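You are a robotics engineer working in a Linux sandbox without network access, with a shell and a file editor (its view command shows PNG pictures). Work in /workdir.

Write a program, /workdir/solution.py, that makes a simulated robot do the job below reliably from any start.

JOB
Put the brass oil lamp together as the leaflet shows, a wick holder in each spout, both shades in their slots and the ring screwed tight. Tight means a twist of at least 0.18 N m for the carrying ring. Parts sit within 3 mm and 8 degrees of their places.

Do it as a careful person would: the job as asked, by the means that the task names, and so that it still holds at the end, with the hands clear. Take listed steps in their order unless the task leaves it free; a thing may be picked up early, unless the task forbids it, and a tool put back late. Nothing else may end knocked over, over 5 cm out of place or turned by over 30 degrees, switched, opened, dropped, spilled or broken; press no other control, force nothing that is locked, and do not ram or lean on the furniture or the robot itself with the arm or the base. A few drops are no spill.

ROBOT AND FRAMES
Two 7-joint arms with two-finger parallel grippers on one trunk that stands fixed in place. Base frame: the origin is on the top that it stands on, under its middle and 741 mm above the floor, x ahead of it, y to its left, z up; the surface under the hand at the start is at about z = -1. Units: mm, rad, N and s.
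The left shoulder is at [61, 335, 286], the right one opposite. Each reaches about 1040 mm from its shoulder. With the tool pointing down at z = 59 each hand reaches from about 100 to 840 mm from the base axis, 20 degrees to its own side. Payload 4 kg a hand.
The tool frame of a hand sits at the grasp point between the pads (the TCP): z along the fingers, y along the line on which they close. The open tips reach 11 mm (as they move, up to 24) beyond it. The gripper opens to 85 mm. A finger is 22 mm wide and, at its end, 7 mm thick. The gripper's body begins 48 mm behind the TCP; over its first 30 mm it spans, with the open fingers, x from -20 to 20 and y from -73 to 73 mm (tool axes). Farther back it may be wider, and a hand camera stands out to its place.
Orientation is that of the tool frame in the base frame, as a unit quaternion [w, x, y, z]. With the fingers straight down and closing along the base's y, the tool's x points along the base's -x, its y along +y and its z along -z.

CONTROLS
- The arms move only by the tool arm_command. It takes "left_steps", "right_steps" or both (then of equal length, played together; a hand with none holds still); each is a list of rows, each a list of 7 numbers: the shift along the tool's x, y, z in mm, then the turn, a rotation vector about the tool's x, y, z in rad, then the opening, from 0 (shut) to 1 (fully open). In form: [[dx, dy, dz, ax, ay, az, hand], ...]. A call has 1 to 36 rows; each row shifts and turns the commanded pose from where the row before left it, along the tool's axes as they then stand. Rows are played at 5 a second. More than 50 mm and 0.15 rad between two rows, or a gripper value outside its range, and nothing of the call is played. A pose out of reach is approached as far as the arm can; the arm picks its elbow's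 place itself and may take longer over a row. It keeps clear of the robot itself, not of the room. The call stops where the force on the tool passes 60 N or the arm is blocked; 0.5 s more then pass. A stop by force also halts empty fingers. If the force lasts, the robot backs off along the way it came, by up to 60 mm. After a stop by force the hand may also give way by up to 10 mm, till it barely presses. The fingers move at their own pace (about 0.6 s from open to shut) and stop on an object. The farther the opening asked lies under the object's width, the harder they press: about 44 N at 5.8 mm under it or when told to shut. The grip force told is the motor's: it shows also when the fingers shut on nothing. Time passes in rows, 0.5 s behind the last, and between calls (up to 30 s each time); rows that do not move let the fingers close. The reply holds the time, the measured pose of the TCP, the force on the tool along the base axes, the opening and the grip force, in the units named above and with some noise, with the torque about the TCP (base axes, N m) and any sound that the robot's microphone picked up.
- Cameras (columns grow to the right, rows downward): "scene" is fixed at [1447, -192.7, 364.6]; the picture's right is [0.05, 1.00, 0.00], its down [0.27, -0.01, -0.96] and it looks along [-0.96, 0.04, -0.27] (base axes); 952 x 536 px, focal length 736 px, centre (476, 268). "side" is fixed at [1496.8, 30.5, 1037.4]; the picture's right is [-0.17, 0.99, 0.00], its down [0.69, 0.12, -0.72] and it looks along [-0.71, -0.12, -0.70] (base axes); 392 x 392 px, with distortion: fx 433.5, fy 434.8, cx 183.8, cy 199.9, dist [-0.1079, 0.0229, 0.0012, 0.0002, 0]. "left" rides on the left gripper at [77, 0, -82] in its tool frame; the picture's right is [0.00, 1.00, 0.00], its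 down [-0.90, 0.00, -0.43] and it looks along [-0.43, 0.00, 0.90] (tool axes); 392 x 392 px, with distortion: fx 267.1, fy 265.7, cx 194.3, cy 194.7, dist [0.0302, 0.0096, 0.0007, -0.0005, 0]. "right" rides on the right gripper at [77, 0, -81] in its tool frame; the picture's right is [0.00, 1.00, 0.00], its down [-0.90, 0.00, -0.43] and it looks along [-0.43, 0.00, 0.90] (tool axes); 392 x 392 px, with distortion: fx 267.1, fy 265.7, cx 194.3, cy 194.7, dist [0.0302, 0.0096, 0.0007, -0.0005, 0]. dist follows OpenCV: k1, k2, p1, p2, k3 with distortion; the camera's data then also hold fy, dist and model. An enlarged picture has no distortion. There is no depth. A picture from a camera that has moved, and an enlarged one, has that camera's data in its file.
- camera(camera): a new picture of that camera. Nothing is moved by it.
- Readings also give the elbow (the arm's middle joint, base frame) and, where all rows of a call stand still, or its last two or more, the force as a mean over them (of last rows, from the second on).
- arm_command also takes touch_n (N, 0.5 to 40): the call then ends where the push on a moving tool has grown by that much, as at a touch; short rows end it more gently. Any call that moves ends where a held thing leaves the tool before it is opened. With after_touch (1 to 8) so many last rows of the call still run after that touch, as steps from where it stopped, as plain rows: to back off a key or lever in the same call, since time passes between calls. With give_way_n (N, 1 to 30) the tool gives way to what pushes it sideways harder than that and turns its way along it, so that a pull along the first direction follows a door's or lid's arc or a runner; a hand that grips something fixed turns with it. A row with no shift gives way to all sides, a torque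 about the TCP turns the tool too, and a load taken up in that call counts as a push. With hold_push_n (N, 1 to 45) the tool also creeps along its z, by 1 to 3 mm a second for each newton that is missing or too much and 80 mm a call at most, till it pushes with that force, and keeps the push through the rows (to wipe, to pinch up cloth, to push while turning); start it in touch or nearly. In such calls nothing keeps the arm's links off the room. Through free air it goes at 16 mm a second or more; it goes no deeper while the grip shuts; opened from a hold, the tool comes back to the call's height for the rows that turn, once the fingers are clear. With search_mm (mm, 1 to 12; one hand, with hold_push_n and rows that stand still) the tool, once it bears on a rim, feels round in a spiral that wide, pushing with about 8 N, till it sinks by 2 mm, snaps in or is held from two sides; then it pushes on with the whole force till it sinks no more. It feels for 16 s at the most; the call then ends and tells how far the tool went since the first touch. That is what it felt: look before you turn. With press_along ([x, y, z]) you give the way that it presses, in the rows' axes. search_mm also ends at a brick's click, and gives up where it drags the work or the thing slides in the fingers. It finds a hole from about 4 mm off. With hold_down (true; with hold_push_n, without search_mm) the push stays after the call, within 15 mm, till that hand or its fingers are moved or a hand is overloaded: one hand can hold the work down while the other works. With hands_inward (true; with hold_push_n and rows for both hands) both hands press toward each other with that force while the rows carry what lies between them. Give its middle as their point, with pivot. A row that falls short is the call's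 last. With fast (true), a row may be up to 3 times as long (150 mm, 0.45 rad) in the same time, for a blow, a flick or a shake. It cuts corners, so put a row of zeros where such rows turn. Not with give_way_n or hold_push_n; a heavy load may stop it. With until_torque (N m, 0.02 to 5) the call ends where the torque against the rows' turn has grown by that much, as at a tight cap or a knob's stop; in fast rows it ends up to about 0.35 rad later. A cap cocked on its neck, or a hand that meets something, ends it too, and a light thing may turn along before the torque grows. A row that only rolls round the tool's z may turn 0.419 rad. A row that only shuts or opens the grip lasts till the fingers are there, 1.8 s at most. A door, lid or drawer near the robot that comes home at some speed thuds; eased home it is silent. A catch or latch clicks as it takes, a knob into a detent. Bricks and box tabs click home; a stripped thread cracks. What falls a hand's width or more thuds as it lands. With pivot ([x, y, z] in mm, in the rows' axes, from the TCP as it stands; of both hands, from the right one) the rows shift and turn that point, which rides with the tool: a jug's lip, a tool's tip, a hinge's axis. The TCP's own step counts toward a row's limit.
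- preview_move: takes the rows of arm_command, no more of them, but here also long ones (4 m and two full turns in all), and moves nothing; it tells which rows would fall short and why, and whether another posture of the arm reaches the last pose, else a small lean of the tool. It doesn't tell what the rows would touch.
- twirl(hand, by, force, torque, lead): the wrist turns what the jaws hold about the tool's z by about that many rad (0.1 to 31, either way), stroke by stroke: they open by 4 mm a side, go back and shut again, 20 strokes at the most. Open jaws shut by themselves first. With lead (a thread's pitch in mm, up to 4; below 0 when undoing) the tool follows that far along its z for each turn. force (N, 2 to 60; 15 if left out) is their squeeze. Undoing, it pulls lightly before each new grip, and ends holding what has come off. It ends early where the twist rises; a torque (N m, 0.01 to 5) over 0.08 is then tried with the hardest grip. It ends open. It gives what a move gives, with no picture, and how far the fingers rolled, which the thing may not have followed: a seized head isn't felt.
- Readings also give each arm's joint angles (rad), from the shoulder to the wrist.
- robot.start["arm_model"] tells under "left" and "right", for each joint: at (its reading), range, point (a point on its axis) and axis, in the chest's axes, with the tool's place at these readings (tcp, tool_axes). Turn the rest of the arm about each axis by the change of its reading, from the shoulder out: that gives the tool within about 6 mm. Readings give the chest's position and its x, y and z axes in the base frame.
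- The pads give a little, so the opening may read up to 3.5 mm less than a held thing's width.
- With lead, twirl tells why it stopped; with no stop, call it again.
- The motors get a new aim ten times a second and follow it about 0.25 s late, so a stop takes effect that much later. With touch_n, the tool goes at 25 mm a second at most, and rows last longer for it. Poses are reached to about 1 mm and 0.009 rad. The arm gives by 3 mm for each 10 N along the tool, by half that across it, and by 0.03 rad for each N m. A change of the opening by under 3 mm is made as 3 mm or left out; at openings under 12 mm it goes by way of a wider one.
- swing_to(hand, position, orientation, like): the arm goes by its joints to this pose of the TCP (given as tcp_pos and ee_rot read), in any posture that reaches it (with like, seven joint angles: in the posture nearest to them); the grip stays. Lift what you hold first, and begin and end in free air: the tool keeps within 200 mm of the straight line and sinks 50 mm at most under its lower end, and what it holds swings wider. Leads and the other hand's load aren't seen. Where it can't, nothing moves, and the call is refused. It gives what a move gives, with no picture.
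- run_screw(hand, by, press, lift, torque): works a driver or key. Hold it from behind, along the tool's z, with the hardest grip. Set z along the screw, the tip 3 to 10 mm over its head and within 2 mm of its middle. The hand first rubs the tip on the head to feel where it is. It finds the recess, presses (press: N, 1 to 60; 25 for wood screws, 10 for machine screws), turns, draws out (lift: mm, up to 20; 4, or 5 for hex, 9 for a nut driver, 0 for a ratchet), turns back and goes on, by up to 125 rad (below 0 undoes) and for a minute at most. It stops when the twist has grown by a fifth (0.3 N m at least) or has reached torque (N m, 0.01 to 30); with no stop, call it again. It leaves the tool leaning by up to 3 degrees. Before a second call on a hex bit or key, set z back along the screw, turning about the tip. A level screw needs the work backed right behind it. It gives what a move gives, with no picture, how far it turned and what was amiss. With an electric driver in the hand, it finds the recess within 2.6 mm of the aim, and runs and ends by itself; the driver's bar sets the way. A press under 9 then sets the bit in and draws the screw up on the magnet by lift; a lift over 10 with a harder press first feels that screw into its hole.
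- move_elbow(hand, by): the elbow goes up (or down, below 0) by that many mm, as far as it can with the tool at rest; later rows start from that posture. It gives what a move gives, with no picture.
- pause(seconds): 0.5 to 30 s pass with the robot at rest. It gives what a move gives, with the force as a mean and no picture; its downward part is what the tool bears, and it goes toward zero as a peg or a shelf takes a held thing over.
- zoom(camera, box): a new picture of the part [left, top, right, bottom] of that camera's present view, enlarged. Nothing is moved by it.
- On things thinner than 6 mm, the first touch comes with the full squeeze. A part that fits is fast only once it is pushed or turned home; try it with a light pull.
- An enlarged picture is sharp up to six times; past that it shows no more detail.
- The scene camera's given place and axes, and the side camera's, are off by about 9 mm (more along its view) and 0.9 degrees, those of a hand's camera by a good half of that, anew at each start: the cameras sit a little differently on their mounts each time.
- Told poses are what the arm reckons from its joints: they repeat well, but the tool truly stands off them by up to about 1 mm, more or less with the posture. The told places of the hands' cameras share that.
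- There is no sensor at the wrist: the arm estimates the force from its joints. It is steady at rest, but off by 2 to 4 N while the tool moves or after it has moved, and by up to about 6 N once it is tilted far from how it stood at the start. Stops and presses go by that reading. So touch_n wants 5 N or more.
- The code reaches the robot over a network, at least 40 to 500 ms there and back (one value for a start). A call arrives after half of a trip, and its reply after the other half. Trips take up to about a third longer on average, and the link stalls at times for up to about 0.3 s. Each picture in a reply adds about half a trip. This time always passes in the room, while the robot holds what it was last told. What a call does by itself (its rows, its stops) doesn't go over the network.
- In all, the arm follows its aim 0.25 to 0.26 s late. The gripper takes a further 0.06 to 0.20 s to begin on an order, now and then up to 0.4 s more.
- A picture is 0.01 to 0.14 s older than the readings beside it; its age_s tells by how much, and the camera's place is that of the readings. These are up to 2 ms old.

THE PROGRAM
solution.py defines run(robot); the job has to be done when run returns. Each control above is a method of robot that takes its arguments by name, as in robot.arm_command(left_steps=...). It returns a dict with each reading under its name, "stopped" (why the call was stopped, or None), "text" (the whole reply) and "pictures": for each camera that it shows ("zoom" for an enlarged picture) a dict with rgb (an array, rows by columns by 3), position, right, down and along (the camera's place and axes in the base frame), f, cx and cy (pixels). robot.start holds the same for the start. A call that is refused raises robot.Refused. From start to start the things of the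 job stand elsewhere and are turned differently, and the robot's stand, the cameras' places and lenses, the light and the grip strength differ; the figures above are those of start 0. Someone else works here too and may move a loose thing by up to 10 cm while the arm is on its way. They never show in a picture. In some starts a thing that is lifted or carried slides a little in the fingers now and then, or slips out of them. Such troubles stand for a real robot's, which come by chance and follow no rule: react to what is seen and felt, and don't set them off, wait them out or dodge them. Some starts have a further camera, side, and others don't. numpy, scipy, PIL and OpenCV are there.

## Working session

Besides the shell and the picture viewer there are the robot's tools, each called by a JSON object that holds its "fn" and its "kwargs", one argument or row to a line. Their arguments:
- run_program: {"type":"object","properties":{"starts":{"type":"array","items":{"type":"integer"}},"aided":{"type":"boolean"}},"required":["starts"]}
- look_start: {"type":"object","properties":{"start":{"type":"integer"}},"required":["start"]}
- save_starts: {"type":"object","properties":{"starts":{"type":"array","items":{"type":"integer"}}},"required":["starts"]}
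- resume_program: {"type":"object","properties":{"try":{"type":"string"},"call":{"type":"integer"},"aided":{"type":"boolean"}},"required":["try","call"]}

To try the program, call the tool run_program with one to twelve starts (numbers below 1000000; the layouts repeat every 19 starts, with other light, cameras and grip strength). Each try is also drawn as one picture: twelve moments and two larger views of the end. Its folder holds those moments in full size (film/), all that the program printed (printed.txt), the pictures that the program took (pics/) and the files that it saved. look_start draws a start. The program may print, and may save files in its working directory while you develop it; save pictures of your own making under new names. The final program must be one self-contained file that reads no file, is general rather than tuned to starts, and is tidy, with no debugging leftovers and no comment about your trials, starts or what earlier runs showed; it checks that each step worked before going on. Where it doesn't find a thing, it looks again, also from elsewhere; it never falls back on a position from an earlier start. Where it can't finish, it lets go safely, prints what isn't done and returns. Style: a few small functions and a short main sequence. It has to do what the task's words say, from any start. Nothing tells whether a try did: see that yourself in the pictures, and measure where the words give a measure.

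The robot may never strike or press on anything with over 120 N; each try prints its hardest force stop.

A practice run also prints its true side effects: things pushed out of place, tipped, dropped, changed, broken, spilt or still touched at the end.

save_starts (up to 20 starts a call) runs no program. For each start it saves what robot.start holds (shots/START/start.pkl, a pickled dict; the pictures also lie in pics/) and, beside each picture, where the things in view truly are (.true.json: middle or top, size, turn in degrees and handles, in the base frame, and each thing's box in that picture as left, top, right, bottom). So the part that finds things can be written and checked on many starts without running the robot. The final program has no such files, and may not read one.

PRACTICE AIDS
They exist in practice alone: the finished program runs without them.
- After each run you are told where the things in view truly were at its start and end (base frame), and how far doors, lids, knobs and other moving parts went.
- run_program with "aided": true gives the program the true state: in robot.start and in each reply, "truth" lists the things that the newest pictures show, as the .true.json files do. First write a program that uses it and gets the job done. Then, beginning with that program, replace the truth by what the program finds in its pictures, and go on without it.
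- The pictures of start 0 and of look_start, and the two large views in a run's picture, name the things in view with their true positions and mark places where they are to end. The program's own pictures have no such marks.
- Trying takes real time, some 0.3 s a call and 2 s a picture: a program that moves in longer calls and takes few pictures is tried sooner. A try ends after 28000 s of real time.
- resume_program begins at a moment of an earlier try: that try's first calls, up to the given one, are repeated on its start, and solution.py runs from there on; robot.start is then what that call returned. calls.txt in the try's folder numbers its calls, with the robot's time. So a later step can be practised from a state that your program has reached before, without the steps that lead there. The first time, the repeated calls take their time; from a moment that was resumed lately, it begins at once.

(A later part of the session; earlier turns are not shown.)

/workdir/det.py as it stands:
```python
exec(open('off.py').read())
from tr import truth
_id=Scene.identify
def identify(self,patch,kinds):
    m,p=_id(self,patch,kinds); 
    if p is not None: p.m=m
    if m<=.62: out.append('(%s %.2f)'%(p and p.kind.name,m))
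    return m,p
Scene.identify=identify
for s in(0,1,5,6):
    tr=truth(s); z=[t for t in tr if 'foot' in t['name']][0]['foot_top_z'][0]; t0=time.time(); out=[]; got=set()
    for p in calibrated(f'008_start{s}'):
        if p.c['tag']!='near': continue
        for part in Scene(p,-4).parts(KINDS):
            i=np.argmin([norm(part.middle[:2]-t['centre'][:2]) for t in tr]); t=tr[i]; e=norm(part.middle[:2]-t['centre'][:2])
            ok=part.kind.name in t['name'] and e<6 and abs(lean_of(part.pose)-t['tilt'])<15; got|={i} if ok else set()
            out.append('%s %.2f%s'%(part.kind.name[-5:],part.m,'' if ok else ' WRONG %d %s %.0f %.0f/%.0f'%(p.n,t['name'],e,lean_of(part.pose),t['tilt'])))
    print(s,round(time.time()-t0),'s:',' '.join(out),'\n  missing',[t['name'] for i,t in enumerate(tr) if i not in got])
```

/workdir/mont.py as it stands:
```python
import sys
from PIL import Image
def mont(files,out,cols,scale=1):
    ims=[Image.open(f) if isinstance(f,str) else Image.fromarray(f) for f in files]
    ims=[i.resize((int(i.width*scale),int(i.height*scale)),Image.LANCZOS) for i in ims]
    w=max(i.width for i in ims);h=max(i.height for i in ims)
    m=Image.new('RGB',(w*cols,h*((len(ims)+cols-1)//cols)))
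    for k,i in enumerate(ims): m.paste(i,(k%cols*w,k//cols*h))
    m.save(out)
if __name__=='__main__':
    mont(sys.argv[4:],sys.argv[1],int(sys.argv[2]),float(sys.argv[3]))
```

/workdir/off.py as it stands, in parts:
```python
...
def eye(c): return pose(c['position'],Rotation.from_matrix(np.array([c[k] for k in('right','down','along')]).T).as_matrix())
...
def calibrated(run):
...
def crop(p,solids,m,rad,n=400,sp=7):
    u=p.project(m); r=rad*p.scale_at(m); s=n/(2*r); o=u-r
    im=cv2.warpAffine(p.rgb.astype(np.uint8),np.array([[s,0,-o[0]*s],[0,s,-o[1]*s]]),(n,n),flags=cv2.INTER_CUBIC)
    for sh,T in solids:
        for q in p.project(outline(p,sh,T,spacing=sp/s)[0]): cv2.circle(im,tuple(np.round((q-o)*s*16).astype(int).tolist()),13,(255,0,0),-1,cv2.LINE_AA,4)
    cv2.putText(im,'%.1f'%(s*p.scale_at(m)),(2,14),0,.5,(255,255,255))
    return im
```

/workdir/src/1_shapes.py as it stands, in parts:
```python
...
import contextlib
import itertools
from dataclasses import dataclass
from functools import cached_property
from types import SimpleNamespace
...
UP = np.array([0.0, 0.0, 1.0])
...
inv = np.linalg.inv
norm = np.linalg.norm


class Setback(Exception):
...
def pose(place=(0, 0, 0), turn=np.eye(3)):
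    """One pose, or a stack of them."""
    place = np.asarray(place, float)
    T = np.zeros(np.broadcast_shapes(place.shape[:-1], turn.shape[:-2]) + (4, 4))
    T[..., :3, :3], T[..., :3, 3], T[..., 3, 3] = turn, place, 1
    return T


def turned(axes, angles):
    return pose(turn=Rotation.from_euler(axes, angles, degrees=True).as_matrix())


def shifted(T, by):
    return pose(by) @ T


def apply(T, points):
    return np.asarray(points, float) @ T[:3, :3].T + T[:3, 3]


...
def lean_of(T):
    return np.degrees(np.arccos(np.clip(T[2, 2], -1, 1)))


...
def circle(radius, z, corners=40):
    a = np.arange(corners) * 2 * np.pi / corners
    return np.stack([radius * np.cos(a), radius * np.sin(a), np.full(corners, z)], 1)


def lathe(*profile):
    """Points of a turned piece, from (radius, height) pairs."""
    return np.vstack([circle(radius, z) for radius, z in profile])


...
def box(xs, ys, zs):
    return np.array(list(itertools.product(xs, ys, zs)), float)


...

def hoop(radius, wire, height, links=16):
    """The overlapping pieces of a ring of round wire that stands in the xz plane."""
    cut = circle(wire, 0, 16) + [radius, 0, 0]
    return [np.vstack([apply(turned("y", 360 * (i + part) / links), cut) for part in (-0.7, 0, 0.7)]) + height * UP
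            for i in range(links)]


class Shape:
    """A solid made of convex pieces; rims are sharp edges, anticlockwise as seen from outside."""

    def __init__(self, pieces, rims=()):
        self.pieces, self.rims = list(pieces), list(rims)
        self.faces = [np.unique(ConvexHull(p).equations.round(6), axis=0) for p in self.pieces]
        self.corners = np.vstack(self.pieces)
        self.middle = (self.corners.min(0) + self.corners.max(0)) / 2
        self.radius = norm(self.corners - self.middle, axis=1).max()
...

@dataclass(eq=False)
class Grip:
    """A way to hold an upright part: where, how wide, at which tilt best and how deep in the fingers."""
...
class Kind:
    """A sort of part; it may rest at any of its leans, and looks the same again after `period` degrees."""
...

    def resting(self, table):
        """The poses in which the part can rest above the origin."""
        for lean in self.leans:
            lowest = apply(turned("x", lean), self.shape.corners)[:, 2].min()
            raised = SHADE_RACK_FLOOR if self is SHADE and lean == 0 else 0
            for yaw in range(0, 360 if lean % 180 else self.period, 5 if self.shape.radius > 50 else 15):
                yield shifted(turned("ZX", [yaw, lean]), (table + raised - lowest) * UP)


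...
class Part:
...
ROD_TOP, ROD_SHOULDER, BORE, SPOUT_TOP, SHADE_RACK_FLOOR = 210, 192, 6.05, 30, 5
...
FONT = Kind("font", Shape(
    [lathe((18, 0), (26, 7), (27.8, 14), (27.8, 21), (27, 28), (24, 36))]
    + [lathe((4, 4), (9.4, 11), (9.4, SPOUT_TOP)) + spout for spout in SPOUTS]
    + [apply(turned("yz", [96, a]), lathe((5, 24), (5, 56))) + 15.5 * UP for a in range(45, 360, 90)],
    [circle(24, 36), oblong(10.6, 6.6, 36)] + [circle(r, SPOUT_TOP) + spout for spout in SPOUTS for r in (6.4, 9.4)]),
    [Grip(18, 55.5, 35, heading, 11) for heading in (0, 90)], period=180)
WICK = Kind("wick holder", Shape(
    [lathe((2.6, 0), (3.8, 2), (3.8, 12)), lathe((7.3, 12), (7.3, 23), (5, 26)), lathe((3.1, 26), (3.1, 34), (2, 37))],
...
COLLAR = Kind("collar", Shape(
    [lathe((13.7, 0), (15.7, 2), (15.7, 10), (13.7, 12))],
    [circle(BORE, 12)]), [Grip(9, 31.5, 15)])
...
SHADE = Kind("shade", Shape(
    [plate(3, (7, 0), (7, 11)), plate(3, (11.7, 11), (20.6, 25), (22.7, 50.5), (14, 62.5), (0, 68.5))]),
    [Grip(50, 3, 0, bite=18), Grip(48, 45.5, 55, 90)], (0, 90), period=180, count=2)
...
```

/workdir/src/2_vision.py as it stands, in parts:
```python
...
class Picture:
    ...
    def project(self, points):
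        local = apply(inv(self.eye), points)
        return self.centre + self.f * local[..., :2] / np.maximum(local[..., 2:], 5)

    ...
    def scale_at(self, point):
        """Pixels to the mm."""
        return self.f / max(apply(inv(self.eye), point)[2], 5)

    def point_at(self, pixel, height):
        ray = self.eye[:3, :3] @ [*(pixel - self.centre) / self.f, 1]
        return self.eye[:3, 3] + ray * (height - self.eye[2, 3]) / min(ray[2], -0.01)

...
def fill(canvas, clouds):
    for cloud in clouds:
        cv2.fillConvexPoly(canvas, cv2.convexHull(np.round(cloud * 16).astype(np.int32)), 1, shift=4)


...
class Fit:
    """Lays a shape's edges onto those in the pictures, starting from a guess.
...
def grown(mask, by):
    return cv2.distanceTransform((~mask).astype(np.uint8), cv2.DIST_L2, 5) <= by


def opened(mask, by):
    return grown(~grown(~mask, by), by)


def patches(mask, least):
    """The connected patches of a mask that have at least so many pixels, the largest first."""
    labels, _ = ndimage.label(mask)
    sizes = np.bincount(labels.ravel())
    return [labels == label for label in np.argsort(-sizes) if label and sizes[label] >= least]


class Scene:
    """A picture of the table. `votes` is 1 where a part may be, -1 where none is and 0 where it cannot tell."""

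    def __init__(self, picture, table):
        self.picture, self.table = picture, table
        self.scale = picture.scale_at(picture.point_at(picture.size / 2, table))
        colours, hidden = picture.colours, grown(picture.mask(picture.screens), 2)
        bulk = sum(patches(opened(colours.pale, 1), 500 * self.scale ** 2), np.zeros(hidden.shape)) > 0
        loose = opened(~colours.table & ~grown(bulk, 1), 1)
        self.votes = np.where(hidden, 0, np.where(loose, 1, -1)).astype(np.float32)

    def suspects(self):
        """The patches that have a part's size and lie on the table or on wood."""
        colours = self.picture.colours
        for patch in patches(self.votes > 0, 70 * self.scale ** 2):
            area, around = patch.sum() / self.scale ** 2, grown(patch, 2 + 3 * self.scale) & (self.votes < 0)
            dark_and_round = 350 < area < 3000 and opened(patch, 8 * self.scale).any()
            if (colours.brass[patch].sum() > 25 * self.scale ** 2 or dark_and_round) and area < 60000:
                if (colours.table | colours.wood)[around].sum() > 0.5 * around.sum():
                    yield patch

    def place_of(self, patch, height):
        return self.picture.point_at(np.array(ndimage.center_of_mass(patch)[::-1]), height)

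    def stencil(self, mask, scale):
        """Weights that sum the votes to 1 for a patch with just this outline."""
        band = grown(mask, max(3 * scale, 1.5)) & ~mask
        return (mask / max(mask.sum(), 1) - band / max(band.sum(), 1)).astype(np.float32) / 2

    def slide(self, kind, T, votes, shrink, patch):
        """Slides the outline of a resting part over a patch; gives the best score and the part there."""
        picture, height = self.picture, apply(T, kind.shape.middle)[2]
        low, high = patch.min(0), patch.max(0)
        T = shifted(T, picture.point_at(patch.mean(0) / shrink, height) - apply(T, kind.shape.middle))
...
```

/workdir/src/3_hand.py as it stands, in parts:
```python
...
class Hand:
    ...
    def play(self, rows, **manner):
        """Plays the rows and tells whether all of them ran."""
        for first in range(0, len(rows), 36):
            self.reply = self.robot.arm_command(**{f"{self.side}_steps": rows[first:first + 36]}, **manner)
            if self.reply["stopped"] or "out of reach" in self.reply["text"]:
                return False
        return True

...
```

View /tmp/a.png

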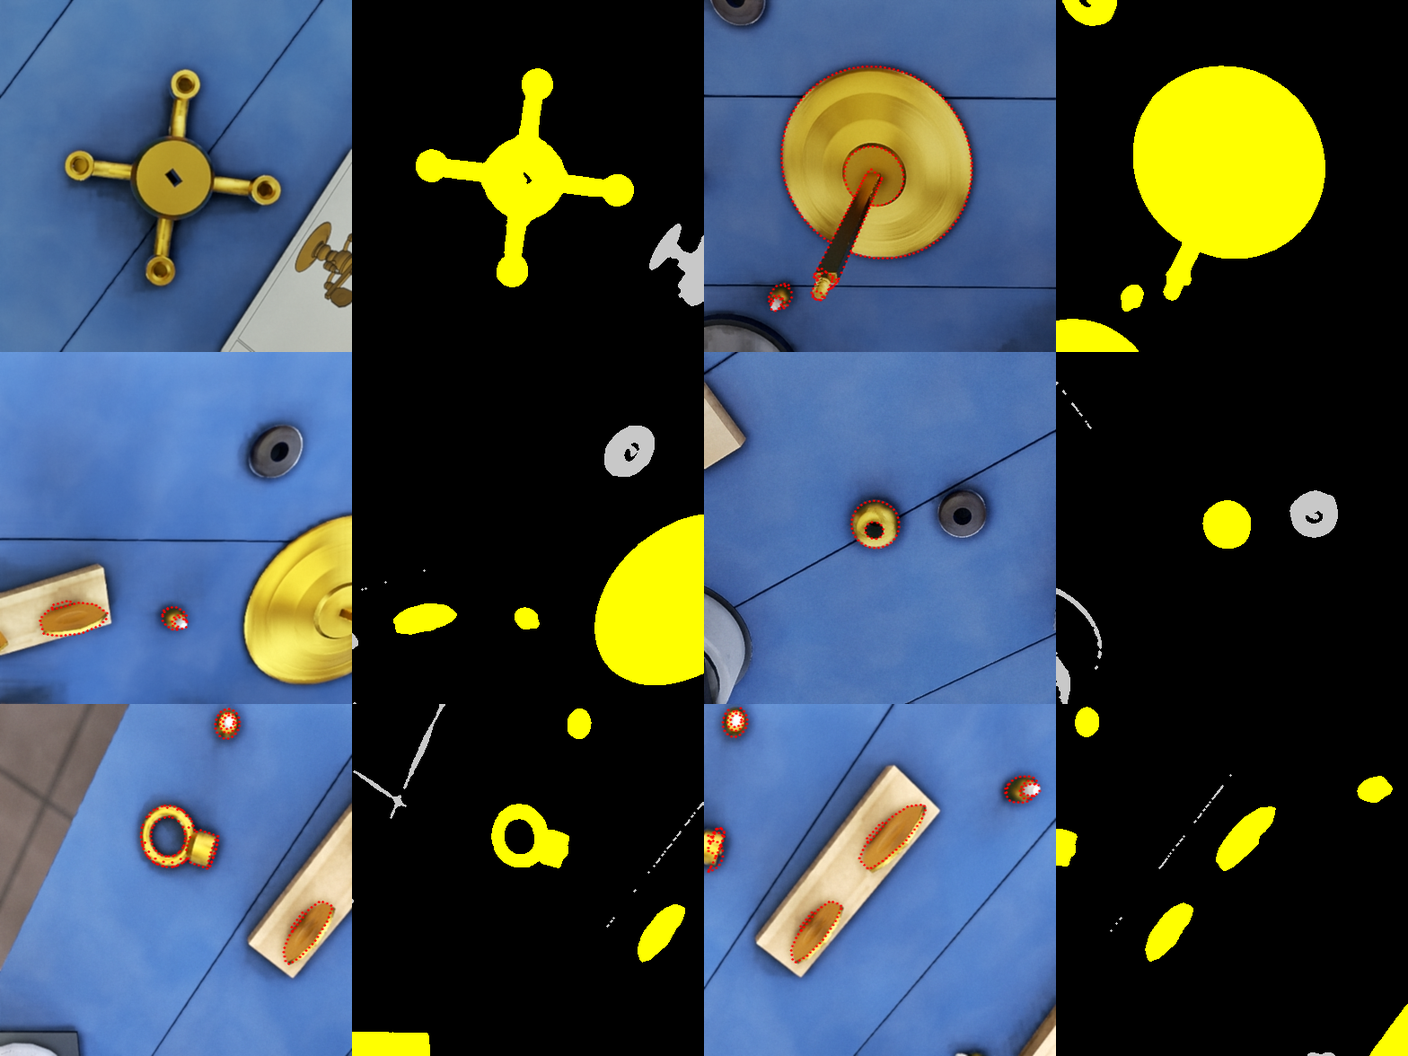

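```bash
cd /workdir && python - <<'E'
s=open('src/1_shapes.py').read()
a=s.index('def hoop'); b=s.index('class Shape')
s=s[:a]+'''def hoop(radius, wire, height, links=18):
    """A ring of round wire in the xz plane, as links whose thinner ends lie inside their neighbours."""
    link = np.vstack([apply(turned("y", 360 * along / links), circle(size * wire, 0, 16) + [radius, 0, 0])
                      for along, size in ((-0.9, 0.5), (-0.5, 1), (0.5, 1), (0.9, 0.5))])
    return [apply(turned("y", 360 * i / links), link) + height * UP for i in range(links)]


'''+s[b:]
s=s.replace('''WICK = Kind(''','''FONT_HOLE = Shape([box((-5.3, 5.3), (-3.3, 3.3), (35.98, 36))])
WICK = Kind(''')
open('src/1_shapes.py','w').write(s)
s=open('src/2_vision.py').read()
a=s.index('def patches(')
s=s[:a]+'''def patches(mask, least):
    """The connected patches of a mask that have at least so many pixels, the largest first."""
    labels, _ = ndimage.label(mask)
    sizes = np.bincount(labels.ravel())
    return [labels == label for label in np.argsort(-sizes) if label and sizes[label] >= least]


def large(mask, least):
    return np.any([np.zeros_like(mask), *patches(mask, least)], axis=0)


def stencil(mask, scale):
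    """Weights that sum votes of 1 on the mask and of -1 around it to 1."""
    band = grown(mask, max(3 * scale, 1.5)) & ~mask
    return (mask / max(mask.sum(), 1) - band / max(band.sum(), 1)).astype(np.float32) / 2


class Scene:
    """A picture of the table. `votes` is 1 where a part may be, -1 where none is and 0 where it cannot tell."""

    def __init__(self, picture, table):
        self.picture, self.table = picture, table
        self.scale = picture.scale_at(picture.point_at(picture.size / 2, table))
        self.hidden = grown(np.pad(picture.mask(picture.screens)[1:-1, 1:-1], 1, constant_values=True), 2)
        bulk = large(opened(picture.colours.pale, 1), 500 * self.scale ** 2)
        ground = large(picture.colours.table | grown(bulk, 1), 130 * self.scale ** 2)
        self.votes = np.where(self.hidden, 0, np.where(opened(~ground, 1), 1, -1)).astype(np.float32)

    def explain(self, solids, within=3):
        self.votes[grown(self.picture.mask(solids), 1 + within * self.scale) & (self.votes > 0)] = 0

    def suspects(self):
        """The patches that have a part's size and lie on the table or on wood."""
        colours = self.picture.colours
        for patch in patches(self.votes > 0, 70 * self.scale ** 2):
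            area, around = patch.sum() / self.scale ** 2, grown(patch, 2 + 3 * self.scale) & (self.votes < 0)
            stout = 350 < area < 3000 and opened(patch, 8 * self.scale).any()
            if area < 60000 and (stout or colours.brass[patch].sum() > 25 * self.scale ** 2):
                if (colours.table | colours.wood)[around].sum() > 0.5 * around.sum():
                    yield patch

    def is_cut(self, patch):
        return (grown(patch, 2) & self.hidden).any()

    def place_of(self, patch, height):
        return self.picture.point_at(np.argwhere(patch).mean(0)[::-1], height)

    def slide(self, kind, T, votes, shrink, pixels):
        """Slides the outline of a resting part over the pixels of a patch; gives the best score and the part there."""
        picture, middle = self.picture, apply(T, kind.shape.middle)
        there = shifted(T, picture.point_at(pixels.mean(0) / shrink, middle[2]) - middle)
        clouds = [np.clip(picture.project(apply(there, piece)) * shrink - pixels.mean(0), -90, 90)
                  for piece in kind.shape.pieces]
        half = abs(np.vstack(clouds)).max(0).astype(int) + 5
        mask = np.zeros(2 * half[::-1] + 1, np.uint8)
        fill(mask, [cloud + half for cloud in clouds])
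        (left, top), (right, bottom) = pixels.min(0) - half + 100, pixels.max(0) + half + 101
        scores = cv2.matchTemplate(votes[top:bottom, left:right], stencil(mask > 0, 0.8), cv2.TM_CCORR)
        _, score, _, best = cv2.minMaxLoc(scores)
        place = picture.point_at((pixels.min(0) + best + 0.5) / shrink - 0.5, middle[2])
        return score, Part(kind, shifted(T, place - middle))

    def judge(self, part):
        """Fits a part to the picture and tells how well it matches, from 0 to 1."""
        kind, upright = part.kind, lean_of(part.pose) < 1
        sway = 1.5 if kind is SHADE or not upright else 0.01
        spin = 0.01 if kind.period < 90 and upright else 5
        fit = Fit(kind.shape, part.pose, [self.picture], (2.5, 2.5, 0.3, sway, sway, spin))
        part.pose = fit.pose
        if kind is FONT:
            part.pose = max(fit.pose, fit.pose @ turned("z", 90),
                            key=lambda T: Fit(FONT_HOLE, T, [self.picture], [0.2] * 6).quality)
        mask = self.picture.mask([part.solid])
        if (self.picture.colours.brass[mask].sum() > 0.15 * mask.sum()) == (kind is COLLAR):
            return 0
        return 0.6 * (stencil(mask, self.scale) * self.votes).sum() + 0.4 * fit.quality - 0.02 * (not upright)

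    def identify(self, patch, kinds):
        """The part that best explains a patch or a good share of it, if any does."""
        shrink = 0.8 / self.scale
        votes = np.pad(cv2.resize(self.votes, None, fx=shrink, fy=shrink, interpolation=cv2.INTER_AREA), (100, 102))
        pixels = (np.argwhere(patch)[::1 + patch.sum() // 300, ::-1] * shrink).astype(int)
        span = norm(np.ptp(pixels, axis=0)) / 0.8
        tried = [max((self.slide(kind, T, votes, shrink, pixels) for T in kind.resting(lean, self.table)), key=first)
                 for kind in kinds if span > 0.7 * kind.shape.radius for lean in kind.leans]
        judged = [(self.judge(part), part) for score, part in tried if score > max(0.4, max(tried, key=first)[0] - 0.25)]
        least = 0.8 if self.is_cut(patch) else 0.66
        found = [(match + 0.3 * self.picture.mask([part.solid])[patch].mean(), part) for match, part in judged if match > least]
        return max(found, key=first, default=(0, None))[1]

    def parts(self, kinds):
        """The parts that the picture shows; patches that run together are taken apart one part at a time."""
        puzzling = np.zeros(self.votes.shape, bool)
        for _ in range(15):
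            patch = next((patch for patch in self.suspects() if not puzzling[patch].all()), None)
            if patch is None:
                return
            part = self.identify(patch, kinds)
            if part:
                self.explain([part.solid])
                yield part
            else:
                puzzling |= patch
'''
open('src/2_vision.py','w').write(s)
s=open('src/1_shapes.py').read()
a=s.index('    def resting('); b=s.index('@dataclass(eq=False)\nclass Part')
s=s[:a]+'''    def resting(self, lean, table):
        """The poses in which the part can rest above the origin at this lean."""
        lowest = apply(turned("x", lean), self.shape.corners)[:, 2].min()
        ground = table + SHADE_RACK_FLOOR * (self is SHADE and lean == 0)
        yaws = range(0, 360 if lean % 180 else self.period, 5 if self.shape.radius > 50 else 15)
        return [shifted(turned("ZX", [yaw, lean]), (ground - lowest) * UP) for yaw in yaws]


'''+s[b:]
s=s.replace("norm = np.linalg.norm\n","norm = np.linalg.norm\nfirst = operator.itemgetter(0)\n").replace("import itertools\n","import itertools\nimport operator\n")
open('src/1_shapes.py','w').write(s)
s=open('src/3_hand.py').read()
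s=s.replace("for first in range(0, len(rows), 36)","for begin in range(0, len(rows), 36)").replace("rows[first:first + 36]","rows[begin:begin + 36]")
open('src/3_hand.py','w').write(s)
s=open('det.py').read()
a=s.index('_id='); b=s.index('for s in')
s=s[:a]+'''_j=Scene.judge
def judge(self,part): part.m=_j(self,part); return part.m
Scene.judge=judge
'''+s[b:]
open('det.py','w').write(s)
E
python det.py
cat > ov2.py <<'E'
exec(open('off.py').read())
TR=Shape([lathe((50,0),(50,55)),box((-60,55),(-32,32),(55,115)),np.vstack([circle(20,100)+[-20,0,0],circle(20,700)+[-120,0,0]])]+[q+[60,y,0] for y in(-330,330) for q in(lathe((48,0),(48,340)),box((-65,65),(-65,65),(-5,8)))])
ims=[]
for s in(0,5,1):
    P=[p for p in calibrated(f'008_start{s}') if p.c['tag']=='wide']
    for p in (P[1],P[5]): ims.append(crop(p,[(TR,pose())],(0,np.sign(p.eye[1,3])*160,80),250,500))
mont(ims,'/tmp/a.png',3)
E
python ov2.py
```

```text
0 10 s: ball 0.90 older 0.91 vase 0.94 cover 0.85  ring 0.83 vase 0.84 older 0.91 spool 0.89 shade 0.87 ball 0.85 shade 0.86 spool 0.89 shade 0.87 shade 0.82 ollar 0.92 shade 0.85 font 0.79 e arm 0.79 older 0.86 older 0.87 ollar 0.89 
  missing ['lamp foot', 'oil lamp leaflet']
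1 15 s: spool 0.91 ball 0.82 older 0.83 shade 0.85 older 0.86 older 0.89 older 0.69 shade 0.83 older 0.87 older 0.90 older 0.84 older 0.73 shade 0.83 shade 0.81 older 0.89 older 0.83  ring 0.78 spool 0.91 ball 0.82 shade 0.81 older 0.87 ollar 0.93 shade 0.77 older 0.88  ring 0.78 spool 0.90 ball 0.79 older 0.84 cover 0.85 foot 0.87 older 0.82 vase 0.90 font 0.85 
  missing ['shade arm']
5 14 s:  ring 0.78 older 0.89 older 0.92 older 0.92 e arm 0.85 spool 0.92 cover 0.85 older 0.89 cover 0.87 spool 0.89 older 0.82 cover 0.87 e arm 0.83 spool 0.90 older 0.93 shade 0.83 shade 0.85  ring 0.72 shade 0.85 vase 0.89 font 0.80 e arm 0.88 spool 0.89 older 0.97 ball 0.91 ollar 0.95 shade 0.88 
  missing ['lamp foot', 'oil lamp leaflet']
6 12 s: older 0.88 older 0.85 e arm 0.82 vase 0.94 spool 0.91 older 0.90 spool 0.91 older 0.87 older 0.84 ball 0.86 ollar 0.90 older 0.79 shade 0.71 shade 0.74 older 0.88 shade 0.76 shade 0.79 older 0.89 older 0.86  ring 0.72 shade 0.74 older 0.90 font 0.81 e arm 0.87 cover 0.84 older 0.81 
  missing ['lamp foot', 'oil lamp leaflet']
```

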